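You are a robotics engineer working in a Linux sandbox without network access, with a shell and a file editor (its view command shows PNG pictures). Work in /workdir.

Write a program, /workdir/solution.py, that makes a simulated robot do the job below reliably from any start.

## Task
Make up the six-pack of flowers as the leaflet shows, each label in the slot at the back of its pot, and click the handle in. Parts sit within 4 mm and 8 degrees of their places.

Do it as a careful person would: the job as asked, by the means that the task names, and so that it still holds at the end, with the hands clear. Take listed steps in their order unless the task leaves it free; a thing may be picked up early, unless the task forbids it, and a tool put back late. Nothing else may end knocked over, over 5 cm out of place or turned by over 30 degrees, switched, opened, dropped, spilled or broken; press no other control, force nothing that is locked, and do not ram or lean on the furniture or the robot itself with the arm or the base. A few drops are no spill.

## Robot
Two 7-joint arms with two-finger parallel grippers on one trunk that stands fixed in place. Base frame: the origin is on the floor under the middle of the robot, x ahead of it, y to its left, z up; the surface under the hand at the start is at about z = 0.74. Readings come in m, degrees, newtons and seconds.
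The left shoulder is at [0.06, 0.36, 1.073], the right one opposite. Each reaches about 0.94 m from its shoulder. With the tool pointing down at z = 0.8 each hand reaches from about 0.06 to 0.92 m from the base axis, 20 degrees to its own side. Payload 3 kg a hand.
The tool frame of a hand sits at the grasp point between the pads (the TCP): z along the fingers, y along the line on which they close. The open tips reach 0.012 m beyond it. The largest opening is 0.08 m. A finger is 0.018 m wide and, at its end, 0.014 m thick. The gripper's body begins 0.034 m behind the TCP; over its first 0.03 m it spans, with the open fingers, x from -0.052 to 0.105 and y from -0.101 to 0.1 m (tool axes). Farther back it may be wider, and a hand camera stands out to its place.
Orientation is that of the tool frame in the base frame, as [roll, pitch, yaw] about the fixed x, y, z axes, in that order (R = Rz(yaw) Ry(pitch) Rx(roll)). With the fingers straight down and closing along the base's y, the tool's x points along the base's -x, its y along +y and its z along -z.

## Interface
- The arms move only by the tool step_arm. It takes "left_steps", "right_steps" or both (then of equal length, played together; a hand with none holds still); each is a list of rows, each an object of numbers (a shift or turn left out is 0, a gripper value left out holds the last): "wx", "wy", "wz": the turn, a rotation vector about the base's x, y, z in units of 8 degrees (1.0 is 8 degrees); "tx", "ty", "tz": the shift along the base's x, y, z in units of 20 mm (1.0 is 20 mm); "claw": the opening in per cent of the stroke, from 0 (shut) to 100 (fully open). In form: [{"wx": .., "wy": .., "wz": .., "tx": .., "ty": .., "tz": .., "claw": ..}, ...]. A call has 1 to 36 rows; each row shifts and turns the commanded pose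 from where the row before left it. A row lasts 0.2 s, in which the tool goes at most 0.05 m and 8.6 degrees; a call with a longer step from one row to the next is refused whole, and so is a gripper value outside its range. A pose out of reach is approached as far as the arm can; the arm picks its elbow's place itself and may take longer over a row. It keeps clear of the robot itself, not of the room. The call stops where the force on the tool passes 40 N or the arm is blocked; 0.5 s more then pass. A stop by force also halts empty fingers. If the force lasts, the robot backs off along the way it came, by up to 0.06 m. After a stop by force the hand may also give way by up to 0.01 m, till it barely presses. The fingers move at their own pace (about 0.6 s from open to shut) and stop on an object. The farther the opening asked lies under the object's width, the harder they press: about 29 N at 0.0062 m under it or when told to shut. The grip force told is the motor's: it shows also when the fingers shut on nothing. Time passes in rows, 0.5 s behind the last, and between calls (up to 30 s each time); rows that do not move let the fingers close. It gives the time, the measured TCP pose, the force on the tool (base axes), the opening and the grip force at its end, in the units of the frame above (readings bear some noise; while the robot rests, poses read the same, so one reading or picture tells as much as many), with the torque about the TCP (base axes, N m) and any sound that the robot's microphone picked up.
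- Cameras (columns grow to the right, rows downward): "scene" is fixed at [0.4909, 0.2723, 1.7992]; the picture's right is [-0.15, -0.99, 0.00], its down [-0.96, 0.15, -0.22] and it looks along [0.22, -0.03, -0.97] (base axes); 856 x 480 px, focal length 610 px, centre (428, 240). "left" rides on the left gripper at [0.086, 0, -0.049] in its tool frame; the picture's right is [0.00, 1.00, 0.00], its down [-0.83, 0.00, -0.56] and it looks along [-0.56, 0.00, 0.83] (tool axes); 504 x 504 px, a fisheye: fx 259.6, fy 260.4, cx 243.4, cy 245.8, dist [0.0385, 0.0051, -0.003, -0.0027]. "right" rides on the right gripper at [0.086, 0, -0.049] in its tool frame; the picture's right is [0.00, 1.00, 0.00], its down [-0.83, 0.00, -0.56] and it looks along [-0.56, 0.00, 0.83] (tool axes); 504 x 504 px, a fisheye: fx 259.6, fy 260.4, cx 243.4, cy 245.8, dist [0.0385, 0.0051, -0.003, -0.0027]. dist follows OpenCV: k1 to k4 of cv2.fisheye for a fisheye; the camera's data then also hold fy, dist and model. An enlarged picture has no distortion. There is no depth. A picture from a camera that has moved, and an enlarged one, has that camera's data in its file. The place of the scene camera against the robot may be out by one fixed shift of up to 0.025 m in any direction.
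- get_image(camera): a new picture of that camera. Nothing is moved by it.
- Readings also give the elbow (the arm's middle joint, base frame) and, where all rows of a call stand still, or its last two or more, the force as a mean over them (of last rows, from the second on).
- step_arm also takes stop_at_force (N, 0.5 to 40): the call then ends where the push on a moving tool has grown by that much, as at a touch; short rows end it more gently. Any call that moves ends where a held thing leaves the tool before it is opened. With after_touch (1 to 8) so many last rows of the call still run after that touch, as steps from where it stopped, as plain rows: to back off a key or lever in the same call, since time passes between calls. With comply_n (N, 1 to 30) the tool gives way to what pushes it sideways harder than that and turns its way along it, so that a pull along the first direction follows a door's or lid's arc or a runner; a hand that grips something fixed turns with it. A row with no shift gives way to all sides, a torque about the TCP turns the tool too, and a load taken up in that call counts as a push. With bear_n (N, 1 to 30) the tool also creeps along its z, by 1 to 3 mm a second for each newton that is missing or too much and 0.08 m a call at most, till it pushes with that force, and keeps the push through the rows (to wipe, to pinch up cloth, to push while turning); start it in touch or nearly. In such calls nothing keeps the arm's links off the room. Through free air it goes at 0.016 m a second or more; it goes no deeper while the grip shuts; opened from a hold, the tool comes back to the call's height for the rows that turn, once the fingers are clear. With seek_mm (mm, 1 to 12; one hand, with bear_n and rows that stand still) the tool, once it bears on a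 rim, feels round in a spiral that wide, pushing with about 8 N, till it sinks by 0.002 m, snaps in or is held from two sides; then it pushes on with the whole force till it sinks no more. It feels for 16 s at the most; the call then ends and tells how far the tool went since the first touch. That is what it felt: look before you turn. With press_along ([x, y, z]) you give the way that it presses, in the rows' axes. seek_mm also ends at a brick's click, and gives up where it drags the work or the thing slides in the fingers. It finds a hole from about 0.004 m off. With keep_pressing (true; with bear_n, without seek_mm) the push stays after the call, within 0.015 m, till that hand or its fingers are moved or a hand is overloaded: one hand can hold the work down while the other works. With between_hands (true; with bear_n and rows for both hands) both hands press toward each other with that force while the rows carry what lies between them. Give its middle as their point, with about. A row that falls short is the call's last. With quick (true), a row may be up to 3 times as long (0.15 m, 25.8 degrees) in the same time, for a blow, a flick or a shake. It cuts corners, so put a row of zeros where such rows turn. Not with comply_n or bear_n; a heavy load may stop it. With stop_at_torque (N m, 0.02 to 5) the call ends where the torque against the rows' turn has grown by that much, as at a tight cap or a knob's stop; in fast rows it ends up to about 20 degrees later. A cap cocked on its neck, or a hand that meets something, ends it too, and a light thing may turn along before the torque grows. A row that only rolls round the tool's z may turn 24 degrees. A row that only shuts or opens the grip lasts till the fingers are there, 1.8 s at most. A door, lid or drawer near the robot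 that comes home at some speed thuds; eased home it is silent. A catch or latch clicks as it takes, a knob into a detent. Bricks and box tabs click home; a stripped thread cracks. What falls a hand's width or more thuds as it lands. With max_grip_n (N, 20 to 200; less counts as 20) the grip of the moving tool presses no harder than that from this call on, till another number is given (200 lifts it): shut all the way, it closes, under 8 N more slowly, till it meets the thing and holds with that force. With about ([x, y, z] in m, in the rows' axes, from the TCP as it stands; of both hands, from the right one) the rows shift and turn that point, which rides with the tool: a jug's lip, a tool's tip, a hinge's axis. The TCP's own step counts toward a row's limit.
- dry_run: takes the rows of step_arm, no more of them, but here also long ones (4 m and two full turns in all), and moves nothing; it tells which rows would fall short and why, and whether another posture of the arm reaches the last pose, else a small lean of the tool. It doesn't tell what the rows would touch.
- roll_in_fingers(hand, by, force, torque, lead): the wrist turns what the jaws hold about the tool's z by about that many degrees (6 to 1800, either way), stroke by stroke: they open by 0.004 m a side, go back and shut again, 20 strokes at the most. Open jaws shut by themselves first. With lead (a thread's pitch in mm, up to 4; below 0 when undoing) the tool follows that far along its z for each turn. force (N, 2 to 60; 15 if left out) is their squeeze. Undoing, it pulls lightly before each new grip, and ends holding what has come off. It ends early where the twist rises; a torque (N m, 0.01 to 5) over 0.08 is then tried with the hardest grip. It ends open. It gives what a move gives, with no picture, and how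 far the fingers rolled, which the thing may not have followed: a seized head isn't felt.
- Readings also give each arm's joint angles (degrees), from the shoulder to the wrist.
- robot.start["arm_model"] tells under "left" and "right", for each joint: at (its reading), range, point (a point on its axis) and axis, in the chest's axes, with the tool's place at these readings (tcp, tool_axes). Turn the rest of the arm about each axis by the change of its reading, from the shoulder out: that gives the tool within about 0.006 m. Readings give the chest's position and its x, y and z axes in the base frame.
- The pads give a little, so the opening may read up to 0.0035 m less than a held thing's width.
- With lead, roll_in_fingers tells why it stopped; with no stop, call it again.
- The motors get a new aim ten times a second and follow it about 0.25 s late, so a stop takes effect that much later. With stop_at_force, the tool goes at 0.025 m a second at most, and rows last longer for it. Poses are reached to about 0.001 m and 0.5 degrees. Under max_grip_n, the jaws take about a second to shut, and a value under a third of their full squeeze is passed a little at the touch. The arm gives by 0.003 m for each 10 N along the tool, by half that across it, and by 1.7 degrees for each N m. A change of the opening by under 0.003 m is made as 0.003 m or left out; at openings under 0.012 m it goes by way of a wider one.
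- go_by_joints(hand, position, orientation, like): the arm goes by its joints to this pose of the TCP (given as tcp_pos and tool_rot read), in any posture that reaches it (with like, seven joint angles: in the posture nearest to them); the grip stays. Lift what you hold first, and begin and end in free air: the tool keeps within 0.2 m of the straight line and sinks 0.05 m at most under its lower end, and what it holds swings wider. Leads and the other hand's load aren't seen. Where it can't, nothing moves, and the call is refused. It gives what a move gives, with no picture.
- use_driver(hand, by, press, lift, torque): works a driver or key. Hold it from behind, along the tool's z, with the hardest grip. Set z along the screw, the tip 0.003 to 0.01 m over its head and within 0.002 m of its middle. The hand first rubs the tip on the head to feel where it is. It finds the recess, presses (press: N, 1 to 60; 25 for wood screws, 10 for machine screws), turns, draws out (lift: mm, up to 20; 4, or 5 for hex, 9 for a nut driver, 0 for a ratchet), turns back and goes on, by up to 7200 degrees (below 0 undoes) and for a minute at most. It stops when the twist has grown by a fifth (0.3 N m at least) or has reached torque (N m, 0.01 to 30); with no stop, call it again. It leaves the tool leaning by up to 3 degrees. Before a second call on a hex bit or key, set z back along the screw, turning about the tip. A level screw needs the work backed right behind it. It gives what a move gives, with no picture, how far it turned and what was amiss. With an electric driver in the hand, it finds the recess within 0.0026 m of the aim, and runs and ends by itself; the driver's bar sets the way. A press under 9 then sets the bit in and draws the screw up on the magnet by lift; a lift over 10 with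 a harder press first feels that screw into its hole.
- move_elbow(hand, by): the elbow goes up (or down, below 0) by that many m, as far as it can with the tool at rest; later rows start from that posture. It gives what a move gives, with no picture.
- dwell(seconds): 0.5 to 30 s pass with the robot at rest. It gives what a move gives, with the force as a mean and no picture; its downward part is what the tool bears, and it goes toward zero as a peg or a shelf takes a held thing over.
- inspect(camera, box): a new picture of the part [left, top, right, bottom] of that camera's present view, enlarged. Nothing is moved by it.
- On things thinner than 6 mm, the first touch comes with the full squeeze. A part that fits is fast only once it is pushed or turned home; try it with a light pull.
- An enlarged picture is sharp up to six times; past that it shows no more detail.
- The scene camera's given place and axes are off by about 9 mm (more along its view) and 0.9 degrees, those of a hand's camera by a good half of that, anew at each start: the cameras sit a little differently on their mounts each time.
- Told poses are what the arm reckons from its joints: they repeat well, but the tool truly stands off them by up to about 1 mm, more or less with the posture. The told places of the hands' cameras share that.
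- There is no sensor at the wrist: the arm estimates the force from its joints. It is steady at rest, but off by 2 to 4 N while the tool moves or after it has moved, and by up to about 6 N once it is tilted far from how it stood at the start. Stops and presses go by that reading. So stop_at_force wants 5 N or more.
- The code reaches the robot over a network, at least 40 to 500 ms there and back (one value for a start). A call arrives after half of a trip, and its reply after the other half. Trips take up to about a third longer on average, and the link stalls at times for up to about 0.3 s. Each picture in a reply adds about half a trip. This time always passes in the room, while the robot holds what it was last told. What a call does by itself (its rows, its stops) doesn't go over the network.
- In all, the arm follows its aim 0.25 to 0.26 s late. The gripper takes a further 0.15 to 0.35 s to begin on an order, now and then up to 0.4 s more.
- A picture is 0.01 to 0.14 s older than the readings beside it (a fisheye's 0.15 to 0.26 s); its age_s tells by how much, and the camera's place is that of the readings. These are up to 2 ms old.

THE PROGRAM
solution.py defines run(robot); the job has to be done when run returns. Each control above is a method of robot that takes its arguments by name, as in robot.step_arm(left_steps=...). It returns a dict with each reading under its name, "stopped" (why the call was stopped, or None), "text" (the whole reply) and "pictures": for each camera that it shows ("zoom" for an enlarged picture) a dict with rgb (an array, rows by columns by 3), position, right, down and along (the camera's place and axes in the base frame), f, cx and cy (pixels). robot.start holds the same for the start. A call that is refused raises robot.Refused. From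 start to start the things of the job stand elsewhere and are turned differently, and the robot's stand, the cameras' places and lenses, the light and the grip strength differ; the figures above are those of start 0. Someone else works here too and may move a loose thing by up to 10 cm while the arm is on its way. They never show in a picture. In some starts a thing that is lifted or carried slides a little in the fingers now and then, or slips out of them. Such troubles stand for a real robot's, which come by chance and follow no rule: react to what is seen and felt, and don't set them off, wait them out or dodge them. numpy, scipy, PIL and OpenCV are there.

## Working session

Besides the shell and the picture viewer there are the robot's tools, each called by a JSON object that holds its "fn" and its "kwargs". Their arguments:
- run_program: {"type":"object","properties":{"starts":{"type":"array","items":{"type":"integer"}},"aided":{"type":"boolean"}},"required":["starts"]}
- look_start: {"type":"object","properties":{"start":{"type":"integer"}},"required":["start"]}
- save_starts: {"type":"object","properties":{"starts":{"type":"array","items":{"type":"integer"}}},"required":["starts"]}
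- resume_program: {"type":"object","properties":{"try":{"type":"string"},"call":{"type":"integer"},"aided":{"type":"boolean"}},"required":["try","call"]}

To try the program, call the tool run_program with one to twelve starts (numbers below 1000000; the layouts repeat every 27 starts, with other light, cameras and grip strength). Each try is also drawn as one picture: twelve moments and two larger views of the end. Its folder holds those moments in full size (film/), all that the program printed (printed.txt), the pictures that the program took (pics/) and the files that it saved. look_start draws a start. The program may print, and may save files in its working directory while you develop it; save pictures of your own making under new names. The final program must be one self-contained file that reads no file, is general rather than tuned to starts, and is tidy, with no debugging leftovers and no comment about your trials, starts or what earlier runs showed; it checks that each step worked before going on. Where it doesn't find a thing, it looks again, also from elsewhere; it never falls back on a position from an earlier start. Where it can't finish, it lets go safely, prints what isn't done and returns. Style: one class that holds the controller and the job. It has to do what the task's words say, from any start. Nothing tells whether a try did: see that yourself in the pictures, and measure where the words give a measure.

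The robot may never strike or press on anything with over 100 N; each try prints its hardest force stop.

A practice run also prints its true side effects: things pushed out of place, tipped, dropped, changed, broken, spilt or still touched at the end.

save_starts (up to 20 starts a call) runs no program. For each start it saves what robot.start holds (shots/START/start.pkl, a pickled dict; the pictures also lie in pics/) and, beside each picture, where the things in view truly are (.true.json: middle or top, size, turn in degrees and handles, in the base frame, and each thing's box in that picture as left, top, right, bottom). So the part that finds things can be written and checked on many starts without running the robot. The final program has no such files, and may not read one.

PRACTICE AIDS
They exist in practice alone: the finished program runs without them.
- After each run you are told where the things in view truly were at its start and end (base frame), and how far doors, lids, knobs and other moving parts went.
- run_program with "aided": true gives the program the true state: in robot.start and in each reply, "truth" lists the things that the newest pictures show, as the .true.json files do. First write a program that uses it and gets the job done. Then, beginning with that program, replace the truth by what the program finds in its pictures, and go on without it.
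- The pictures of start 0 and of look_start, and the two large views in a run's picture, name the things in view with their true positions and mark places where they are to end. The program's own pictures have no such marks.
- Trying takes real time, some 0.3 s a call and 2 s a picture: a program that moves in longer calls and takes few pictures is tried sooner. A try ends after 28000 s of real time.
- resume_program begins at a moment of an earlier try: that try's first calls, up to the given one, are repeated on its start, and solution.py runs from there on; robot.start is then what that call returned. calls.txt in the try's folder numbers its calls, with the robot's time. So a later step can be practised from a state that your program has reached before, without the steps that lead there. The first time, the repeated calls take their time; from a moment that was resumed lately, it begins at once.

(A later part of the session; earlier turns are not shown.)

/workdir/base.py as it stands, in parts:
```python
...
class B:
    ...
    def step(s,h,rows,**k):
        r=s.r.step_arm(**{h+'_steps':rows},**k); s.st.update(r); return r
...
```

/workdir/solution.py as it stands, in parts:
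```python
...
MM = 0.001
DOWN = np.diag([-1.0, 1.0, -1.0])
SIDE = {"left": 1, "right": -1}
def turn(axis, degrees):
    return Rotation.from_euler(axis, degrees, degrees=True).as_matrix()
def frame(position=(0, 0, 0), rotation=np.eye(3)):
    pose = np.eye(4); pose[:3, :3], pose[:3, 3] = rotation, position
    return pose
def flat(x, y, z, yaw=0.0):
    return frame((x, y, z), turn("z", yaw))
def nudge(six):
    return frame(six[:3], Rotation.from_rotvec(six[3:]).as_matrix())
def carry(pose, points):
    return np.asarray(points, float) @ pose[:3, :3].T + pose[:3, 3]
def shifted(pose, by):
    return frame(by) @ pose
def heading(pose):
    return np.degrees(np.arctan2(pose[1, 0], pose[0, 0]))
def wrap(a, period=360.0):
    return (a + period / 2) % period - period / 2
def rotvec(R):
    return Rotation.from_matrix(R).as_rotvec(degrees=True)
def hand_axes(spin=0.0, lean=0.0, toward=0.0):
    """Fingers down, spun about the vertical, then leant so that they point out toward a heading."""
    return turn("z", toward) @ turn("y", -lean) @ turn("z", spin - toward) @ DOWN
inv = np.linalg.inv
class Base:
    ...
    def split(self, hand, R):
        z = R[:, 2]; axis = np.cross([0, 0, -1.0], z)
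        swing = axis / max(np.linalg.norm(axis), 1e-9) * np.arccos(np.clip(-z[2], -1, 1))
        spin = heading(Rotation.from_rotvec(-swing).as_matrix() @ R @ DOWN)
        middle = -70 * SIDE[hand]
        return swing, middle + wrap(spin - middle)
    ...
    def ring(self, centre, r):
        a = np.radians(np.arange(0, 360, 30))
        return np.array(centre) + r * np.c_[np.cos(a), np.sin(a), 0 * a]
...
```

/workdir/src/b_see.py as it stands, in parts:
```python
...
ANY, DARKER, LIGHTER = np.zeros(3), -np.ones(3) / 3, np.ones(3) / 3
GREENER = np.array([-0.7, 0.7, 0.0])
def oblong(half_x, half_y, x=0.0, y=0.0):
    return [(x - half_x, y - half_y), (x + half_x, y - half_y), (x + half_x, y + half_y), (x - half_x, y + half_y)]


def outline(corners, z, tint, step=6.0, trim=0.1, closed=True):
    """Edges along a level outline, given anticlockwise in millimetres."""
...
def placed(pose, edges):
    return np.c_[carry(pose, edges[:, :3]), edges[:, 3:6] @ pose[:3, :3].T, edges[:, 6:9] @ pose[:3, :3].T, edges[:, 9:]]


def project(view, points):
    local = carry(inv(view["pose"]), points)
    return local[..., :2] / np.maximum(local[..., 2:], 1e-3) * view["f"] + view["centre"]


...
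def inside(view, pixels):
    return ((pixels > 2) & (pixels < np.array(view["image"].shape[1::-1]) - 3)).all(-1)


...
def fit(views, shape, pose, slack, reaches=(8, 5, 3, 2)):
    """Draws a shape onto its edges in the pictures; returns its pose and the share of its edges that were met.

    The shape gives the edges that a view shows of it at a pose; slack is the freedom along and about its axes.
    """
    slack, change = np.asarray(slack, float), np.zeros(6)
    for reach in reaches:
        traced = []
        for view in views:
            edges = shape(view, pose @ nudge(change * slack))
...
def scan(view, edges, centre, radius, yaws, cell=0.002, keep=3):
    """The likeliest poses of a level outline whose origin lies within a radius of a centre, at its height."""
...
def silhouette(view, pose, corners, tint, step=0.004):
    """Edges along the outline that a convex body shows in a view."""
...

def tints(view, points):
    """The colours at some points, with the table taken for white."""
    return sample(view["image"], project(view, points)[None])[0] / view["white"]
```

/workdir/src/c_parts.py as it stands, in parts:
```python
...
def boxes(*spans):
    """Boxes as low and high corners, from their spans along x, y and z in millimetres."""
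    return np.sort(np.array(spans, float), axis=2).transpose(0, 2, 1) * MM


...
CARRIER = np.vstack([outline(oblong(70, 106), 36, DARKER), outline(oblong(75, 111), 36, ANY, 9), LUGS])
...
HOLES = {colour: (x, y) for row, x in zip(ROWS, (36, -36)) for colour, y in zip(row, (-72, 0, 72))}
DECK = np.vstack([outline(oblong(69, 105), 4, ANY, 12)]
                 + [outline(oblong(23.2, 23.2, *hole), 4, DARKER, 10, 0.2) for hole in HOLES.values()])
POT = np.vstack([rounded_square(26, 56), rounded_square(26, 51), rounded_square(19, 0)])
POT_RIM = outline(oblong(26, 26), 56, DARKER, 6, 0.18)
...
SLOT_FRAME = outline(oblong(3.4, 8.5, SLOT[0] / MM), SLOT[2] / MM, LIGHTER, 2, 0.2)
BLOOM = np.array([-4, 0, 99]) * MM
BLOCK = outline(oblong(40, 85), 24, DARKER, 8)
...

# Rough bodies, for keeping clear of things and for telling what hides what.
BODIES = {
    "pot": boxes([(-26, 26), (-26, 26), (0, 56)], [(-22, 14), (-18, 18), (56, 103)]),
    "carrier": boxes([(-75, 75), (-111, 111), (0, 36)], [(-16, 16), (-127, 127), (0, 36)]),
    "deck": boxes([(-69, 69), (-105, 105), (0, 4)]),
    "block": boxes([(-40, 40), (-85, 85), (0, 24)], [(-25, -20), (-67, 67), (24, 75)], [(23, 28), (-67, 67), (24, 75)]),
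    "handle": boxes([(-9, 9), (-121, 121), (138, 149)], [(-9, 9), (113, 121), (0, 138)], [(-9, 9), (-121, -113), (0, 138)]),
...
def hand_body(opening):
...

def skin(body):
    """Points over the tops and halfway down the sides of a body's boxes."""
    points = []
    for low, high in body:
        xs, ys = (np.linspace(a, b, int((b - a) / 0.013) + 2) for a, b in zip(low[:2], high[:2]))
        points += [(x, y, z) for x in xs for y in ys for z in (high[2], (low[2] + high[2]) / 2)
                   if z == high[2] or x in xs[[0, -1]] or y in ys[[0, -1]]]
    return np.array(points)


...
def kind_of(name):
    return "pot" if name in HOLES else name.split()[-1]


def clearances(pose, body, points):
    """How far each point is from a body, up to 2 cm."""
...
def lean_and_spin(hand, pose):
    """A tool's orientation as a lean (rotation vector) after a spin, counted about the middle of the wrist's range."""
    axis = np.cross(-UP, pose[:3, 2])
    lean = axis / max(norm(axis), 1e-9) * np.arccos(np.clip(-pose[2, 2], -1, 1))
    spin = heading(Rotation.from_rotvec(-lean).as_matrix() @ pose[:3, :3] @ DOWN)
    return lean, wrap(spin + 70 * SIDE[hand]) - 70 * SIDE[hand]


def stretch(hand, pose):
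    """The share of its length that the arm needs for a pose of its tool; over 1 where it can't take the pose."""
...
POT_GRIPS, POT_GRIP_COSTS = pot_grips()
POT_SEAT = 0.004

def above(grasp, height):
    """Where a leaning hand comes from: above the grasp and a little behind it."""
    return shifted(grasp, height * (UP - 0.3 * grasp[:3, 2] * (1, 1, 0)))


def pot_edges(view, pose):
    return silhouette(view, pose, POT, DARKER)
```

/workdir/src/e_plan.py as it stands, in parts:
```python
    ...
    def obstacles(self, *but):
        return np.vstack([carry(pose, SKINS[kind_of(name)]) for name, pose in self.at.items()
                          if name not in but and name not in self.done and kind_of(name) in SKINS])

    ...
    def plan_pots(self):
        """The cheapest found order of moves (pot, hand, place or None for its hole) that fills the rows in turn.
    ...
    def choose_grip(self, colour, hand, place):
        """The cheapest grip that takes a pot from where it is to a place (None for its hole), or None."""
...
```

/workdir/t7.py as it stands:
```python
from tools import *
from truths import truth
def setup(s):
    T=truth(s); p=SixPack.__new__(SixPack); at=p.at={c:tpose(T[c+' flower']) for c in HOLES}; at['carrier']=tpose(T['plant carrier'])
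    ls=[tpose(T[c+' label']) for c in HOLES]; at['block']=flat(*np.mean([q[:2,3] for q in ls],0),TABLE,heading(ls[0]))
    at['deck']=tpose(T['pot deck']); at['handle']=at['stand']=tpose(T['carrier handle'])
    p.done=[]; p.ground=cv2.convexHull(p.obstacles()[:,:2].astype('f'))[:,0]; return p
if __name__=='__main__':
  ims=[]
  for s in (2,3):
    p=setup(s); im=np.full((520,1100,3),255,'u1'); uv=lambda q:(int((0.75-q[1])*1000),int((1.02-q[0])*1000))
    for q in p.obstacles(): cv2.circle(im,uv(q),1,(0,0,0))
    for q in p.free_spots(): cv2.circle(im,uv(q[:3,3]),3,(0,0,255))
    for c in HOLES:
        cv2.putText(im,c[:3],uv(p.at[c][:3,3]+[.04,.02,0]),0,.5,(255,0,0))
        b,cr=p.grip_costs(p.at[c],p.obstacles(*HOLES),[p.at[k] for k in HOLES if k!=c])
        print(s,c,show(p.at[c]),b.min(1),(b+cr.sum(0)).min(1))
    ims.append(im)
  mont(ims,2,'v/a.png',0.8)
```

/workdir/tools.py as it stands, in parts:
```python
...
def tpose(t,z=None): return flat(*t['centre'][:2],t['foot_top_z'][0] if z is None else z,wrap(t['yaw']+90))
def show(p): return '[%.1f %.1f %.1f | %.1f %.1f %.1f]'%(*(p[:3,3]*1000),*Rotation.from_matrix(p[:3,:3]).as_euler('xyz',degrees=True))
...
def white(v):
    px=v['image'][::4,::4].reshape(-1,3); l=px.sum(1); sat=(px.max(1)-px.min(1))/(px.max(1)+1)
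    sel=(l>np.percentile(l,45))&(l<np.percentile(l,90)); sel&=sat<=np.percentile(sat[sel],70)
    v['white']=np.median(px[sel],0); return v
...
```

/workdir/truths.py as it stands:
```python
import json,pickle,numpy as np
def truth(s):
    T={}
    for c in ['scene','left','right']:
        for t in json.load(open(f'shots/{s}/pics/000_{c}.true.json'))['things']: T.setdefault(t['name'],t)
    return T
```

```bash
cd /workdir && python3 - <<'EOF'
s=open('src/c_parts.py').read()
s=s.replace('''    "deck": boxes([(-69, 69), (-105, 105), (0, 4)]),
''','''    "deck": boxes(*[[x, (-105, 105), (0, 4)] for x in ((-69, -59), (-13, 13), (59, 69))],
                  *[[(-69, 69), y, (0, 4)] for y in ((-105, -95), (-49, -23), (23, 49), (95, 105))]),
''')
s=s[:s.index('def pot_edges')]
s+='''def hidden(view, points, own):
    """Which points lie behind the bodies that a view is known to hold."""
    behind = np.zeros(len(points), bool)
    for name, (pose, body) in view["bodies"].items():
        if name not in own:
            eye = carry(inv(pose), view["pose"][:3, 3])
            grown = body + np.array([-1.5, 1.5])[:, None] * MM
            crossings = (grown[:, :, None] - eye) / (carry(inv(pose), points) - eye + 1e-12)
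            enter, leave = crossings.min(1).max(-1), crossings.max(1).min(-1)
            behind |= ((enter < leave) & (enter > 0) & (enter < 0.97)).any(0)
    return behind


def colour_of(tint):
    """The flower colour that a tint is, or None."""
    hue, saturation, value = cv2.cvtColor(np.float32([[tint]]), cv2.COLOR_RGB2HSV)[0, 0]
    if saturation < 0.22:
        return "white" if value > 0.4 else None
    colour = min(HUES, key=lambda name: abs(wrap(hue - HUES[name])))
    return colour if abs(wrap(hue - HUES[colour])) < 22 and value > 0.25 else None


def pot_edges(view, pose):
    edges = silhouette(view, pose, POT, DARKER, 0.003)
    return np.vstack([edges, SLOT_FRAME]) if view["f"] / gap(view["pose"], pose) > 2500 else edges


def handle_edges(view, pose):
    edges = np.vstack([silhouette(view, pose, part, GREENER, 0.006) for part in HANDLE_PARTS])
    x, y, z = edges[:, :3].T
    return edges[(z > 0.147) | (z > 0.03) & ((abs(y) < 0.105) | (z < 0.13))]

'''
s=s.replace('''
# Rough bodies''','''HANDLE_TOP = outline(oblong(9, 121), 149, GREENER, 6)
HANDLE_PARTS = [np.array([(x, y, z) for x in (-9, 9) for y in ys for z in zs]) * MM
                for ys, zs in (((-121, 121), (138, 149)), ((113, 121), (0, 138)), ((-121, -113), (0, 138)))]
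HUES = {"red": 2, "orange": 20, "yellow": 46, "purple": 264, "pink": 334}
DECK_SEAT = 0.028

# Rough bodies''')
open('src/c_parts.py','w').write(s)
EOF
cat > src/d_arm.py <<'EOF'

class SixPack:
    """The controller of both arms and the job."""

    def __init__(self, robot):
        self.robot = robot
        self.now = dict(robot.start)
        self.lens = {hand: robot.start["pictures"][hand] for hand in SIDE}
        self.aim = {hand: self.tool(hand) for hand in SIDE}
        self.mount = {hand: inv(self.tool(hand)) @ self.camera_pose(self.lens[hand]) for hand in SIDE}
        self.fix = {hand: np.eye(4) for hand in SIDE}
        self.white = {}
        self.at = {}
        self.held = {}
        self.done = []
        self.ground = []

    # Moving

    def tool(self, hand):
        return frame(self.now[hand + "_tcp_pos"], turn("xyz", self.now[hand + "_tool_rot"]))

    def width(self, hand):
        return self.now[hand + "_grip_width"]

    def play(self, hand, rows, **options):
        self.now.update(self.robot.step_arm(**{hand + "_steps": rows}, **options))
        return not self.now["stopped"]

    def move(self, hand, *goals, pace=0.035, opening=None, **options):
        """Goes through poses on straight lines; tells whether the last was reached."""
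        path = [self.aim[hand]]
        for goal in goals:
            start = path[-1]
            a, b = (np.r_[pose[:3, 3], *lean_and_spin(hand, pose)] for pose in (start, goal))
            angle = np.degrees(norm(b[3:6] - a[3:6])) + abs(b[6] - a[6])
            for at in np.linspace(a, b, 1 + int(np.ceil(max(gap(start, goal) / pace, angle / 7.5, 1))))[1:]:
                path.append(frame(at[:3], Rotation.from_rotvec(at[3:6]).as_matrix() @ turn("z", at[6]) @ DOWN))
        steps = [np.r_[(b[:3, 3] - a[:3, 3]) / 0.02, rotvec(b[:3, :3] @ a[:3, :3].T) / 8] for a, b in zip(path, path[1:])]
        rows = [dict(zip(("tx", "ty", "tz", "wx", "wy", "wz"), step.tolist())) for step in steps]
        if opening is not None:
            rows[0]["claw"] = opening / 0.0008
        arrived = all(self.play(hand, rows[k:k + 36], **options) for k in range(0, len(rows), 36))
        arrived = arrived and gap(self.tool(hand), goals[-1]) < 0.003
        self.aim[hand] = goals[-1] if arrived else self.tool(hand)
        return arrived

    def travel(self, hand, goal, height=0.93, **options):
        """Rises to a height that clears the things, crosses over and comes down to a pose."""
        start = self.aim[hand]
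        rise, drop = (max(height - pose[2, 3], 0) for pose in (start, goal))
        way = [self.reachable(hand, shifted(pose, lift * UP)) for pose, lift in ((start, rise), (goal, drop)) if lift]
        return self.move(hand, *way, goal, **options) or (not self.now["stopped"] and self.move(hand, goal))

    @staticmethod
    def reachable(hand, pose):
        """A pose in free air, drawn toward the shoulder as far as the arm needs."""
        back = (np.array([0.06, 0.36 * SIDE[hand], 0]) - pose[:3, 3]) * (1, 1, 0)
        drawn = (shifted(pose, share * back) for share in np.arange(0, 0.4, 0.005))
        return next((near for near in drawn if stretch(hand, near) < 0.995), pose)

    def claw(self, hand, opening, **options):
        self.play(hand, [{"claw": opening / 0.0008}], **options)
        return self.width(hand)

    def park(self, hand):
        self.travel(hand, frame((0.5, 0.6 if hand == "left" else -0.36, 1.02), self.aim[hand][:3, :3]), 0.97)

EOF
cat > src/f_look.py <<'EOF'

    # Looking

    @staticmethod
    def camera_pose(picture):
        axes = np.column_stack([picture["right"], picture["down"], picture["along"]])
        return frame(picture["position"], Rotation.from_matrix(axes).as_matrix())

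    def look(self, hand, points):
        """An enlarged picture of some points by a hand's camera, with all that is known about it."""
        lens = self.lens[hand]
        local = carry(inv(self.tool(hand) @ self.mount[hand] @ self.fix[hand]), points)
        rays = local[:, :2] / np.maximum(local[:, 2:], 0.6 * norm(local, axis=1, keepdims=True))
        matrix = np.array([[lens["f"], 0, lens["cx"]], [0, lens["fy"], lens["cy"]], [0, 0, 1]])
        pixels = cv2.fisheye.distortPoints(rays[None], matrix, np.array(lens["dist"], float))[0]
        size = np.array(lens["rgb"].shape[1::-1])
        box = np.r_[np.clip(pixels.min(0) - 3, 0, size - 20), np.clip(pixels.max(0) + 3, 20, size)]
        picture = self.robot.inspect(camera=hand, box=box.tolist())["pictures"]["zoom"]
        image = cv2.GaussianBlur(picture["rgb"].astype(np.float32), (0, 0), 0.8)
        bodies = {name: (pose, BODIES[kind_of(name)]) for name, pose in self.at.items() if kind_of(name) in BODIES}
        bodies.update({name: (self.tool(side) @ pose, BODIES[kind_of(name)]) for side, (name, pose) in self.held.items()})
        bodies.update({side: (self.tool(side), hand_body(self.width(side))) for side in SIDE})
        bodies[hand] = self.tool(hand), np.delete(bodies[hand][1], CAMERA_BOX, 0)
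        if hand not in self.white:
            self.white[hand] = table_white(image)
        told = self.camera_pose(picture)
        return {"hand": hand, "told": told, "pose": told @ self.fix[hand], "f": picture["f"], "image": image,
                "centre": np.array([picture["cx"], picture["cy"]]) - 0.5, "white": self.white[hand], "bodies": bodies}

    def view_from(self, hand, target, radius, distance, spin=180, lean=30):
        """Points a hand's camera at a target from a distance and takes a picture."""
        axes = hand_axes(spin, lean)
        camera = frame(rotation=axes) @ self.mount[hand]
        self.travel(hand, self.reachable(hand, frame(target - distance * camera[:3, 2] - camera[:3, 3], axes)), 0.97)
        return self.look(hand, ring(target, radius))

    def edges_of(self, name):
        """For fit: the edges of a part that a view shows."""
        kind = kind_of(name)
        fixed = {"carrier": CARRIER, "deck": DECK, "block": BLOCK}.get(kind)
        own = [name]
        if kind == "carrier" and "deck" in self.done:
            fixed, own = np.vstack([CARRIER, placed(flat(0, 0, DECK_SEAT), DECK_HOLES)]), [name, "deck"]

        def shape(view, pose):
            edges = fixed if fixed is not None else {"pot": pot_edges, "handle": handle_edges}[kind](view, pose)
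            points = carry(pose, edges[:, :3])
            edges = edges[inside(view, project(view, points)) & ~hidden(view, points, own)]
            return edges if len(edges) >= 10 else edges[:0]
        return shape

    def match(self, view, name, guesses, slack):
        """The best fit of a part to a view from some first guesses, or None."""
        shape = self.edges_of(name)
        pose, share = max((fit([view], shape, guess, slack) for guess in guesses), key=lambda found: found[1])
        return fit([view], shape, pose, slack, (3, 2))[0] if share > LEAST_SHARE[kind_of(name)] else None

    def find_carrier(self, view, centre, radius):
        """The carrier in a picture of a camera whose own place isn't yet known well."""
        guesses = [guess for lift in (-0.01, 0, 0.01)
                   for guess in scan(view, CARRIER, centre + lift * UP, radius, np.arange(-60, 61, 3), keep=2)]
        return self.match(view, "carrier", guesses, (0.01, 0.01, 0.01, 0.04, 0.04, 0.05))

    def calibrate(self, hand, stances):
        """Works out how a hand's camera sits on its mount, from pictures of the carrier in several stances."""
        sightings = []
        for spin, lean in stances:
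            centre = self.at["carrier"][:3, 3]
            view = self.view_from(hand, centre + 0.036 * UP, 0.16, 0.3, spin, lean)
            seen = self.find_carrier(view, np.r_[centre[:2], TABLE], 0.04)
            if seen is not None:
                sightings.append((view["told"], inv(seen) @ view["pose"]))
        if len(sightings) < 2:
            return False
        known = self.at["carrier"]

        def misses(values):
            rows = [values[:6] / 0.007, values[6:] / ((1, 1, 1) if hand == "left" else (0.0005, 0.0005, 0.002))]
            for told, camera in sightings:
                error = inv(told @ nudge(values[:6])) @ carrier(values) @ camera
                rows += [error[:3, 3] / 0.0006, rotvec(error[:3, :3]) / 0.12]
            return np.concatenate(rows)

        def carrier(values):
            return flat(*known[:2, 3] + values[6:8], TABLE, heading(known) + np.degrees(values[8]))

        result = least_squares(misses, np.zeros(9), x_scale=0.01)
        if abs(result.fun[9:]).max() > 6:
            return False
        self.fix[hand] = nudge(result.x[:6])
        if hand == "left":
            self.at["carrier"] = carrier(result.x)
        return True

    def survey(self, hand, y, x=0.72):
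        return self.view_from(hand, np.array([x, y, TABLE]), 0.3, 0.46)

    def note_parts(self, view, names, centre, radius):
        """Finds parts within a radius of a centre and notes where they are; returns those found."""
        found = {}
        for name in set(names) & set(SCANS):
            edges, lift, slack = SCANS[name]
            guesses = scan(view, edges, np.r_[centre[:2], TABLE + lift], radius, np.arange(-60, 61, 3))
            found[name] = self.match(view, name, guesses, slack)
        if set(names) & set(HOLES):
            for guess in scan(view, POT_RIM, np.r_[centre[:2], TABLE], radius, np.arange(-45, 45, 6), keep=14):
                pose = self.match(view, "any pot", [guess], LEVEL)
                colour = None if pose is None else self.flower_on(view, pose)
                if colour in names:
                    found.setdefault(colour, pose @ flat(0, 0, 0, wrap(heading(pose), 90) - heading(pose)))
        found = {name: pose for name, pose in found.items() if pose is not None}
        self.at.update(found)
        return found

    @staticmethod
    def flower_on(view, pot):
        """The colour of the flower, if a black pot with one stands at a pose."""
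        if np.median(tints(view, carry(pot, POT_RIM[:, :3] * (0.93, 0.93, 1))).max(1)) > 0.5:
            return None
        petals = [colour_of(tint) for tint in tints(view, carry(pot, np.vstack([ring(BLOOM, 0.005), ring(BLOOM, 0.008)])))]
        colour = max(HOLES, key=petals.count)
        return colour if petals.count(colour) > len(petals) / 2 else None
EOF
python3 - <<'EOF'
s=open('/workdir/src/c_parts.py').read()
s=s.replace('''DECK = np.vstack([outline(oblong(69, 105), 4, ANY, 12)]
                 + [outline(oblong(23.2, 23.2, *hole), 4, DARKER, 10, 0.2) for hole in HOLES.values()])
''','''DECK_HOLES = np.vstack([outline(oblong(23.2, 23.2, *hole), 4, ANY, 8, 0.2) for hole in HOLES.values()])
DECK = np.vstack([outline(oblong(69, 105), 4, ANY, 12), DECK_HOLES])
''')
s=s.replace('''DECK_SEAT = 0.028
''','''DECK_SEAT = 0.028

# How free a pose is in a fit: of a thing that stands on the table, one that is propped up, and one in the hand.
LEVEL = (0.005, 0.005, 1e-4, 1e-4, 1e-4, 0.15)
PROPPED = (0.005, 0.005, 0.002, 0.01, 0.01, 0.1)
FREE = (0.005, 0.005, 0.005, 0.1, 0.1, 0.1)
SCANS = {"carrier": (CARRIER, 0, LEVEL), "deck": (DECK, 0.016, PROPPED),
         "block": (BLOCK, 0, LEVEL), "handle": (HANDLE_TOP, 0.005, PROPPED)}
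LEAST_SHARE = {"carrier": 0.55, "deck": 0.55, "block": 0.5, "handle": 0.5, "pot": 0.3}
''')
s=s.replace('def skin(body)','CAMERA_BOX = 4\n\n\ndef skin(body)')
open('/workdir/src/c_parts.py','w').write(s)
s=open('/workdir/src/b_see.py').read()
s=s.replace('def tints(','''def table_white(image):
    """The table's colour in a picture that shows mostly table."""
    colours = image[::4, ::4].reshape(-1, 3)
    low, high = np.percentile(colours.sum(1), (45, 90))
    colours = colours[(colours.sum(1) >= low) & (colours.sum(1) <= high)]
    warmth = colours[:, 0] / colours[:, 2]
    return np.median(colours[abs(warmth / np.median(warmth) - 1) < 0.1], axis=0)


def tints(''')
open('/workdir/src/b_see.py','w').write(s)
EOF
cat > src/g_job.py <<'EOF'

    # The job

    def get_bearings(self):
        self.park("right")
        view = self.survey("left", 0.3)
        carrier = self.find_carrier(view, np.array([0.75, 0.25, TABLE]), 0.2)
        self.at["carrier"] = flat(*carrier[:2, 3], TABLE, heading(carrier))
        self.calibrate("left", ((180, 30), (-90, 0), (0, 0)))
        left = self.survey("left", 0.45)
        self.note_parts(left, ["deck", "handle"], np.array([0.75, 0.5]), 0.2)
        self.at["empty deck"], self.at["handle stand"] = self.at["deck"], self.at["handle"]
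        self.park("left")
        right = self.survey("right", -0.06)
        self.calibrate("right", ((180, 30), (90, 0), (30, 0)))
        right = self.survey("right", -0.06)
        self.note_parts(right, ["block", *HOLES], np.array([0.76, -0.04]), 0.26)
        self.park("right")
        back = np.mean(sorted(self.at[colour][0, 3] for colour in HOLES)[3:])
        self.ground = [(x, y) for x in np.arange(back, 0.575, -0.03) for y in np.arange(-0.28, 0.47, 0.04)]

    def lay_deck(self):
        del self.at["empty deck"]
        grip = frame((0, 0, 0.006), hand_axes(-90))
        self.travel("left", shifted(self.at["deck"] @ grip, 0.1 * UP), opening=0.045)
        view = self.look("left", carry(self.at["deck"], DECK[:, :3] * 1.1))
        deck = self.match(view, "deck", [self.at["deck"]], PROPPED)
        grasp = flat(*deck[:3, 3], heading(deck)) @ grip
        self.move("left", shifted(grasp, 0.03 * UP))
        self.move("left", grasp, stop_at_force=8)
        self.claw("left", 0, max_grip_n=200)
        self.at["empty deck"] = self.at.pop("deck")
        self.held["left"] = "deck", inv(self.tool("left")) @ deck
        seat = self.at["carrier"] @ flat(0, 0, DECK_SEAT)
        self.travel("left", shifted(seat @ grip, 0.09 * UP), 0.89)
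        for height in (0.03, 0.014):
            tool = self.tool("left")
            view = self.look("left", carry(tool @ self.held["left"][1], np.c_[oblong(0.066, 0.055, 0, 0.055), np.zeros(4)]))
            deck = self.match(view, "deck", [tool @ self.held["left"][1]], FREE)
            self.held["left"] = "deck", inv(tool) @ deck
            view["bodies"]["deck"] = deck, BODIES["deck"]
            self.match(view, "carrier", [self.at["carrier"]], LEVEL)
            goal = seat @ inv(self.held["left"][1])
            self.move("left", shifted(goal, height * UP))
        self.move("left", shifted(goal, -0.01 * UP), stop_at_force=7)
        self.claw("left", 0.04)
        del self.held["left"]
        self.move("left", shifted(self.aim["left"], 0.12 * UP))
        view = self.look("left", carry(seat, DECK[:, :3] * 1.25))
        self.match(view, "deck", [seat], FREE)
        self.match(view, "carrier", [self.at["carrier"]], LEVEL)
        self.done.append("deck")

    def move_pot(self, colour, hand, place):
        grip = self.choose_grip(colour, hand, place)
        self.travel(hand, self.reachable(hand, above(self.at[colour] @ grip, 0.07)), opening=0.07)
        view = self.look(hand, ring(self.at[colour][:3, 3] + 0.056 * UP, 0.05))
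        pot = self.at[colour] = self.match(view, colour, scan(view, POT_RIM, self.at[colour][:3, 3], 0.012, heading(self.at[colour]) + np.arange(-9, 10, 3), 0.001, 1), LEVEL)
        grip = self.choose_grip(colour, hand, place)
        grasp, points = pot @ grip, self.obstacles(colour)
        opening = max((0.068, 0.062, 0.057), key=lambda width: min(clearances(grasp, hand_body(width), points).min(), 0.003))
        self.move(hand, above(grasp, 0.05), opening=opening)
        self.move(hand, grasp, stop_at_force=6)
        self.claw(hand, 0, max_grip_n=20)
        self.held[hand] = colour, inv(self.tool(hand)) @ self.at.pop(colour)
        goal = self.seat(colour) if place is None else place
        self.travel(hand, self.reachable(hand, shifted(goal @ grip, 0.06 * UP)), 0.92)
        tool = self.tool(hand)
        view = self.look(hand, ring(carry(tool @ self.held[hand][1], (0, 0, 0.056)), 0.04))
        pot = self.match(view, colour, [tool @ self.held[hand][1]], FREE)
        self.held[hand] = colour, inv(tool) @ pot
        if place is None:
            view = self.look(hand, carry(self.at["carrier"], CARRIER[:, :3] * 1.1))
            self.at["carrier"] = self.match(view, "carrier", [self.at["carrier"]], LEVEL)
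            goal = self.seat(colour)
        down = goal @ inv(self.held[hand][1])
        self.move(hand, shifted(down, 0.035 * UP))
        self.move(hand, shifted(down, -0.006 * UP), stop_at_force=6)
        self.claw(hand, 0.058)
        self.at[colour] = self.tool(hand) @ self.held.pop(hand)[1]
        self.move(hand, self.reachable(hand, above(self.aim[hand], 0.07)), pace=0.02)
        view = self.look(hand, ring(goal[:3, 3] + 0.056 * UP, 0.05))
        self.at[colour] = self.match(view, colour, [goal], PROPPED if place is None else LEVEL)
        if place is None:
            self.done.append(colour)

    def work(self):
        self.get_bearings()
        self.lay_deck()
        last = "left"
        for colour, hand, place in self.plan_pots():
            if hand != last:
                self.park(last)
            last = hand
            self.move_pot(colour, hand, place)
        self.park(last)


def run(robot):
    SixPack(robot).work()
EOF
cat > dev.py <<'EOF'

# ---- dev harness ----
import pickle, traceback, time, functools
_LOG=open('trace.txt','w'); _VIEWS=[]; _DEPTH=[0]; _CALLS=[0]
def _show(p):
    if isinstance(p,np.ndarray) and p.shape==(4,4):
        return '[%.1f %.1f %.1f|%.1f %.1f %.1f]'%(*(p[:3,3]*1000),*Rotation.from_matrix(p[:3,:3]).as_euler('xyz',degrees=True))
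    if isinstance(p,dict): return 'v%d'%p['n'] if 'told' in p else '{'+' '.join(k+_show(v) for k,v in p.items())+'}'
    if isinstance(p,(list,tuple)): return '('+' '.join(map(_show,p[:8]))+')'
    if isinstance(p,np.ndarray): return np.array2string(p,precision=4,suppress_small=True) if p.size<7 else '..'
    if isinstance(p,float): return '%.4g'%p
    return str(p)
def say(*a): _LOG.write('%3d '%_CALLS[0]+' '*_DEPTH[0]+' '.join(x if isinstance(x,str) else _show(x) for x in a)+'\n'); _LOG.flush()
_fit=fit; _SH=[]
def fit(*a,**k):
    r=_fit(*a,**k); _SH.append(r[1]); return r
class _Robot:
    def __init__(s,r): s.r=r; s.start=r.start; s.Refused=r.Refused
    def __getattr__(s,n):
        def f(**k):
            _CALLS[0]+=1; return getattr(s.r,n)(**k)
        return f
def _wrap(name,mode):
    f=getattr(SixPack,name,None)
    if f is None: return
    def g(self,*a,**k):
        if mode=='in': say('>',name,*[x for x in a if not isinstance(x,np.ndarray) or x.shape==(4,4)]); _DEPTH[0]+=1
        _SH.clear()
        try: r=f(self,*a,**k)
        finally:
            if mode=='in': _DEPTH[0]-=1
        if mode=='in': say('<',name,r) if r is not None else None
        elif name=='look':
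            r['n']=len(_VIEWS); _VIEWS.append({**{q:v for q,v in r.items() if q!='image'},'at':dict(self.at),'held':dict(self.held),'done':list(self.done),'tool':self.tool(a[0])})
        elif name=='match':
            if a[1]!='any pot': say('match',a[0],a[1],r,'%.2f'%max(_SH))
        elif name=='move':
            h=a[0]; t=self.tool(h)
            if not r or any(q.startswith(('stop','bear','seek')) for q in k):
                say('move',h,'ok' if r else 'STOP' if self.now['stopped'] else 'SHORT',t,'err',np.round((t[:3,3]-a[-1][:3,3])*1000,1),'F',np.array(self.now[h+'_force']),(self.now['stopped'] or '')[:50])
        else: say(name,*[x for x in a if isinstance(x,(str,float,int))],'->',r)
        if name=='play': pass
        return r
    setattr(SixPack,name,g)
for _n in 'look match move claw calibrate note_parts'.split()+globals().get('OUT',[]): _wrap(_n,'out')
for _n in 'get_bearings lay_deck move_pot set_label take_label fit_handle take_handle search'.split(): _wrap(_n,'in')
_play=SixPack.play
def _p(self,*a,**k):
    r=_play(self,*a,**k)
    for l in self.now['text'].split('\n'):
        if any(w in l.lower() for w in('sound','heard','click','thud','left the','slid')): say('TEXT',l[:200])
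    return r
SixPack.play=_p
def truth(s,*names,cam='scene'):
    r=s.robot.get_image(camera=cam); T={t['name']:t for t in r.get('truth',[])}
    for n in T:
        if any(k in n for k in names) and 'leaves' not in n: say('T',n,str(T[n]['centre']),wrap(T[n].get('yaw',0)+90.0),T[n].get('tilt'))
    return T
def run(robot):
    s=SixPack(_Robot(robot)); t=time.time()
    try: (globals().get('experiment') or SixPack.work)(s)
    except Exception: e=traceback.format_exc(); say(e); print(e[-300:])
    finally:
        say('end',s.done,s.fix,'clock',s.now['clock'])
        pickle.dump(dict(views=_VIEWS,state={k:v for k,v in s.__dict__.items() if k not in('robot','lens','now')}),open('dev.pkl','wb'))
EOF
cat > mk.sh <<'EOF'
#!/bin/sh
cd /workdir; cat src/*.py dev.py $1 > solution.py; python3 -c "import ast;ast.parse(open('solution.py').read())"
EOF
chmod +x mk.sh; ./mk.sh
```

```text
(no output)
```

{"fn": "run_program", "kwargs": {"starts": [19]}}

```text
start 19: the program ran to its end; ended at 284 s after 130 calls; force stops 0; side effects: none; picture: runs/010_start19/film.png
truly, at the start (base frame, m): plant carrier middle [0.716, 0.229, 0.758], turned -106.0 degrees; pot deck middle [0.639, 0.501, 0.758], turned -95.0 degrees; red flower middle [0.758, -0.094, 0.768], turned -75.0 degrees; red label middle [0.606, -0.127, 0.78], turned -76.0 degrees; yellow flower middle [0.734, -0.202, 0.768], turned -93.0 degrees; yellow label middle [0.669, -0.168, 0.78], turned -76.0 degrees; purple flower middle [0.746, 0.032, 0.768], turned -100.0 degrees; purple label middle [0.642, -0.061, 0.78], turned -76.0 degrees; white flower middle [0.813, -0.218, 0.768], turned -82.0 degrees; white label middle [0.622, -0.18, 0.78], turned -76.0 degrees; orange flower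 middle [0.626, 0.034, 0.768], turned -128.0 degrees; orange label middle [0.595, -0.073, 0.78], turned -76.0 degrees; pink flower middle [0.825, 0.009, 0.768], turned -82.0 degrees; pink label middle [0.655, -0.115, 0.78], turned -76.0 degrees; carrier handle middle [0.836, 0.538, 0.819], turned -91.0 degrees; yellow flower leaves middle [0.731, -0.2, 0.822], turned to 0.0 degrees (shut 0.0, open 75.0)
truly, at the end (base frame, m): plant carrier middle [0.716, 0.229, 0.758], turned -106.0 degrees; pot deck middle [0.716, 0.228, 0.771], turned -107.0 degrees; red flower middle [0.771, 0.287, 0.773], turned -107.0 degrees; red label middle [0.606, -0.127, 0.78], turned -76.0 degrees; yellow flower middle [0.751, 0.218, 0.773], turned -107.0 degrees; yellow label middle [0.669, -0.168, 0.78], turned -76.0 degrees; purple flower middle [0.73, 0.149, 0.773], turned -107.0 degrees; purple label middle [0.642, -0.061, 0.78], turned -76.0 degrees; white flower middle [0.703, 0.308, 0.773], turned -107.0 degrees; white label middle [0.622, -0.18, 0.78], turned -76.0 degrees; orange flower middle [0.682, 0.239, 0.773], turned -105.0 degrees; orange label middle [0.595, -0.073, 0.78], turned -76.0 degrees; pink flower middle [0.661, 0.17, 0.773], turned -106.0 degrees; pink label middle [0.655, -0.115, 0.78], turned -76.0 degrees; carrier handle middle [0.836, 0.538, 0.819], turned -91.0 degrees; deck rest middle [0.639, 0.501, 0.748], turned -95.0 degrees
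truly, parts that move: yellow flower leaves turns from 0 (shut) to 75 (open) degrees: 0 at the start, 0 to 0 on the way, 0 at the end; orange flower leaves turns from 0 (shut) to 75 (open) degrees: -0 at the start, -0 to -0 on the way, -0 at the end; red flower leaves turns from 0 (shut) to 75 (open) degrees: 0 at the start, 0 to 0 on the way, 0 at the end; purple flower leaves turns from 0 (shut) to 75 (open) degrees: -0 at the start, -0 to -0 on the way, -0 at the end; pink flower leaves turns from 0 (shut) to 75 (open) degrees: -0 at the start, -0 to -0 on the way, -0 at the end; white flower leaves turns from 0 (shut) to 75 (open) degrees: -0 at the start, -0 to -0 on the way, -0 at the end
```

```bash
cd /workdir && cut -c1-260 runs/010_start19/trace.txt | head -70; tail -3 runs/010_start19/trace.txt
```

```text
  0 > get_bearings
  3  match v0 carrier [710.4 230.1 728.8|-0.2 0.3 -16.2] 0.97
  5  match v1 carrier [710.8 229.8 729.7|0.2 0.3 -16.2] 0.91
  7  match v2 carrier [716.5 218.5 733.5|-0.4 0.2 -16.5] 0.95
  9  match v3 carrier [726.1 228.3 733.4|-0.3 -0.3 -16.5] 0.94
  9  calibrate left -> True
 11  match v4 deck [640.4 501.1 757.4|0.0 0.3 -4.8] 1.00
 11  match v4 handle [838.0 538.7 742.2|-0.2 -0.5 -1.0] 0.55
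 11  note_parts 0.2 -> {deck[640.4 501.1 757.4|0.0 0.3 -4.8] handle[838.0 538.7 742.2|-0.2 -0.5 -1.0]}
 16  match v6 carrier [710.4 229.6 745.1|0.6 -0.0 -16.2] 0.92
 18  match v7 carrier [716.7 231.1 748.4|0.0 -0.6 -16.5] 0.82
 20  match v8 carrier [718.4 229.9 747.5|-0.3 -0.2 -16.4] 0.84
 20  calibrate right -> True
 22  match v9 block [977.8 50.9 740.0|0.0 -0.0 -1.8] 0.71
 22  note_parts 0.26 -> {block[977.8 50.9 740.0|0.0 -0.0 -1.8] red[757.6 -93.3 740.0|-0.0 -0.0 14.7] pink[825.0 9.5 740.0|-0.0 0.0 7.3] purple[746.7 33.4 740.0|0.0 0.0 -10.2] yellow[733.1 -201.1 740.0|0.0 -0.0 -3.6] white[811.7 -217.7 740.0|0.0 0.0 7.8] orange
 23 > lay_deck
 25  match v10 deck [639.9 501.0 756.7|0.1 -0.1 -4.8] 1.00
 26  move left SHORT [639.0 501.1 796.0|-179.9 -0.2 85.3] err [-0.9  0.1  3.3] F [-1.4 -1.  -0.3] 
 27  move left ok [640.2 500.8 762.0|179.8 0.1 85.3] err [ 0.3 -0.2 -0.7] F [-0.9 -1.3  0.2] 
 28  claw left 0 -> 0.0242
 30  match v11 deck [717.3 228.7 858.3|-0.1 -0.0 -16.7] 0.84
 30  match v11 carrier [717.1 228.8 740.1|0.0 -0.0 -16.5] 0.90
 32  match v12 deck [716.7 229.2 797.0|-0.1 -0.0 -16.7] 0.79
 32  match v12 carrier [717.2 228.8 740.2|0.0 -0.0 -16.4] 0.91
 34  move left STOP [717.2 229.2 775.0|179.8 0.2 73.4] err [ 1.1 -0.3 11.5] F [ 0.3 -1.  -0.2] stopped in row 1 (left hand): the force on the too
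 35  claw left 0.04 -> 0.04
 37  match v13 deck None 0.00
 37  match v13 carrier [717.2 228.6 740.3|-0.0 -0.0 -16.5] 0.96
 37 > move_pot purple left None
 39  match v14 purple [745.9 32.7 740.0|0.0 0.0 -9.9] 0.92
 41  move left ok [730.9 34.6 794.7|179.6 -29.7 -9.8] err [-0.3 -0.6 -0.3] F [ 0.4 -2.3 -2.7] 
 42  claw left 0 -> 0.0517
 44  match v15 purple [729.8 147.8 804.9|-1.9 0.7 -16.2] 0.62
 45  match v16 carrier [717.1 229.9 740.0|-0.0 0.0 -16.4] 0.85
 47  move left STOP [715.6 154.2 800.1|-178.2 -30.8 -17.2] err [-0.2 -1.   8.6] F [-0.8 -2.3 -1.4] stopped in row 2 (left hand): the force on the too
 48  claw left 0.058 -> 0.0577
 50  match v17 purple [732.0 150.6 746.7|-0.0 -0.0 -16.1] 0.80
 50 > move_pot yellow left None
 52  match v18 yellow [734.5 -201.9 740.0|-0.0 0.0 -3.2] 0.87
 54  move left ok [726.0 -200.4 794.9|-179.9 -39.6 -3.2] err [-0.5  1.1 -0.1] F [ 0.2 -3.3 -2.4] 
 55  claw left 0 -> 0.052
 57  match v19 yellow [752.0 220.1 804.9|-0.0 -0.9 -16.9] 0.82
 58  match v20 carrier [716.8 229.5 740.0|0.0 0.0 -16.4] 0.91
 60  move left STOP [743.0 223.2 800.1|180.0 -38.7 -16.1] err [-0.3  1.   7.3] F [ 0.7 -2.5 -1.7] stopped in row 2 (left hand): the force on the too
 61  claw left 0.058 -> 0.058
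 63  match v21 yellow [750.9 218.6 747.2|0.0 -0.0 -15.8] 0.81
 63 > move_pot red left None
 65  match v22 red [758.1 -94.1 740.0|-0.0 -0.0 14.7] 0.88
 67  move left ok [743.4 -98.1 794.9|180.0 -29.8 14.7] err [-0.3 -0.2 -0.1] F [ 0.2 -1.7 -1.8] 
 68  claw left 0 -> 0.0517
 70  match v23 red [772.1 286.6 805.2|-0.5 -0.2 -15.6] 0.55
 71  match v24 carrier [716.4 229.5 740.0|0.0 0.0 -16.4] 0.85
 73  move left STOP [756.3 291.8 799.3|-179.8 -29.7 -17.3] err [-0.2 -1.2  7.1] F [ 0.3 -1.2 -0.8] stopped in row 2 (left hand): the force on the too
 74  claw left 0.058 -> 0.0577
 76  match v25 red [771.7 286.9 746.2|0.0 -0.1 -16.7] 0.83
 76 > move_pot orange left None
 78  match v26 orange [625.9 34.2 740.0|-0.0 -0.0 -38.0] 0.56
 80  move left ok [614.6 44.5 794.6|180.0 -29.9 -38.0] err [ 0.4  1.1 -0.4] F [-1.  -0.6 -0.7] 
 81  claw left 0 -> 0.0517
 83  match v27 orange [683.0 240.6 804.3|0.0 -0.2 -16.7] 0.61
 84  match v28 carrier [716.7 229.2 740.2|0.0 0.0 -16.5] 0.90
 86  move left STOP [667.4 244.7 800.0|-179.9 -30.1 -16.4] err [0.1 0.4 7.2] F [ 0.3 -0.6 -1.8] stopped in row 2 (left hand): the force on the too
 87  claw left 0.058 -> 0.0577
 89  match v29 orange [682.5 240.0 746.6|0.0 0.0 -16.2] 0.73
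 89 > move_pot pink left None
 91  match v30 pink [825.1 9.4 740.0|-0.0 -0.0 7.7] 0.62
 93  move left ok [810.0 8.3 794.7|-179.8 -29.9 8.0] err [-0.4  0.9 -0.3] F [-0.5 -2.9 -1.7] 
 94  claw left 0 -> 0.052
 96  match v31 pink [661.7 170.5 805.3|0.4 -0.2 -16.5] 0.68
 97  match v32 carrier [717.0 229.2 740.4|0.0 0.0 -16.5] 0.88
127  claw left 0.058 -> 0.058
129  match v40 white [703.1 308.6 746.6|0.0 0.1 -16.7] 0.53
130 end (deck purple yellow red orange pink white) {left[-1.3 -3.2 -10.9|0.3 0.3 0.2] right[-2.2 -7.2 4.9|-0.1 0.5 0.2]} clock 284
```

View /workdir/runs/010_start19/film.png

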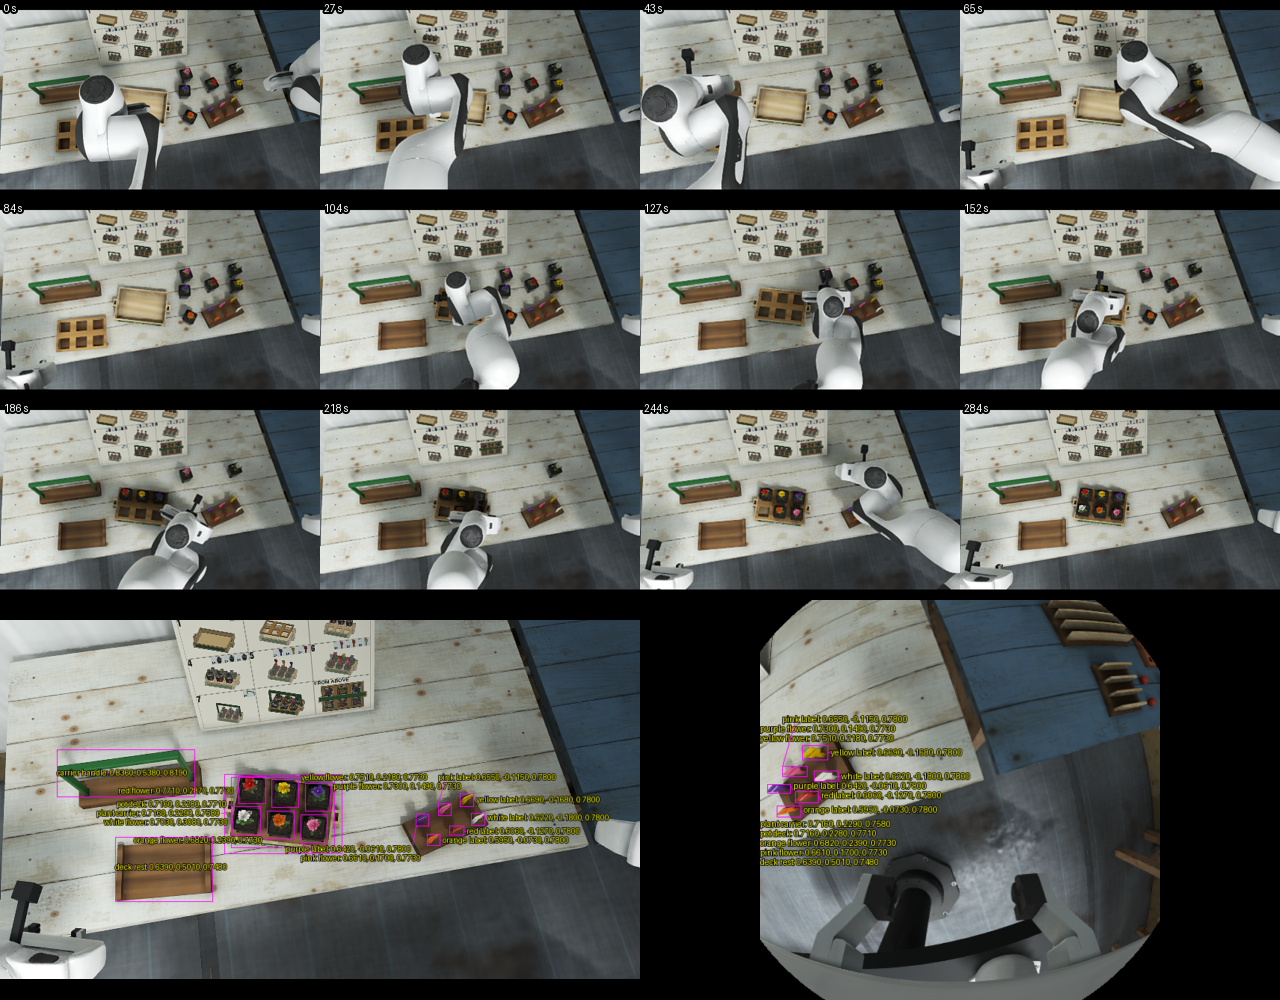

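```bash
cd /workdir && sed -i 's/^DECK_SEAT = 0.028/DECK_SEAT = 0.029/; s/^POT_SEAT = 0.004/POT_SEAT = 0.005/' src/c_parts.py && cat > t9.py <<'EOF'
from t7 import *
def st(hand,pose):
    axis = pose[:3, 2]; arm = pose[:3, 3] - 0.2074 * axis - (0.06, 0.36 * SIDE[hand], 1.073)
    return np.hypot(arm @ axis, norm(arm - arm @ axis * axis) - 0.088) / 0.7185
for s in range(27):
    p=setup(s); T=truth(s); o=[]
    for c in HOLES:
        best=[]
        for lean in range(-20,41,5):
            R=hand_axes(-90,lean,-90)
            a=st('left',tpose(T[c+' label'])@frame((0,0,.073),R)); b=max(st('left',p.seat(c)@frame((.0163,0,z),R)) for z in (.114,.135))
            best.append((max(a,b),lean,a,b))
        ok=[b for b in best if b[0]<0.993]
        if not any(b[1]==0 for b in ok): o.append('%s:'%c[:3]+('%d'%min(ok,key=lambda b:abs(b[1]))[1] if ok else 'X%.3f/%d/%.3f/%.3f'%min(best)))
    h=[]
    for lean in range(0,50,5):
        R=hand_axes(-90,lean,0)
        h.append(max(st('left',tpose(T['carrier handle'])@frame((0,0,z),R)) for z in (.145,.19,.24)))
    print(s,show(p.at['carrier'])[:13],*o,'| handle x=%.3f'%T['carrier handle']['centre'][0],next((5*k for k,v in enumerate(h) if v<.995),None),'%.3f'%st('left',p.at['carrier']@frame((0,0,.2),hand_axes(-90))))
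EOF
python3 t9.py
```

```text
0 [752.0 229.0  | handle x=0.825 0 0.864
1 [706.0 217.0  | handle x=0.891 15 0.805
2 [746.0 202.0  | handle x=0.877 10 0.864
3 [788.0 207.0  pur:15 | handle x=0.855 5 0.919
4 [791.0 197.0  pur:20 | handle x=0.829 0 0.926
5 [758.0 188.0  | handle x=0.900 20 0.884
6 [749.0 237.0  | handle x=0.822 0 0.858
7 [715.0 201.0  | handle x=0.809 0 0.822
8 [746.0 193.0  | handle x=0.904 15 0.866
9 [779.0 223.0  | handle x=0.830 0 0.902
10 [740.0 209.0  | handle x=0.826 0 0.853
11 [795.0 219.0  pur:20 | handle x=0.845 5 0.925
12 [730.0 210.0  | handle x=0.842 5 0.840
13 [736.0 205.0  | handle x=0.797 0 0.849
14 [774.0 243.0  | handle x=0.873 15 0.891
15 [710.0 220.0  | handle x=0.823 0 0.810
16 [720.0 204.0  yel:5 | handle x=0.804 0 0.828
17 [764.0 210.0  | handle x=0.840 5 0.885
18 [729.0 215.0  yel:10 | handle x=0.841 5 0.837
19 [716.0 229.0  yel:5 | handle x=0.836 5 0.815
20 [742.0 208.0  | handle x=0.823 0 0.856
21 [710.0 202.0  | handle x=0.828 0 0.815
22 [746.0 211.0  | handle x=0.822 0 0.861
23 [731.0 213.0  | handle x=0.821 0 0.840
24 [743.0 235.0  | handle x=0.824 0 0.850
25 [779.0 208.0  pur:5 | handle x=0.906 20 0.906
26 [752.0 216.0  | handle x=0.789 0 0.867
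```

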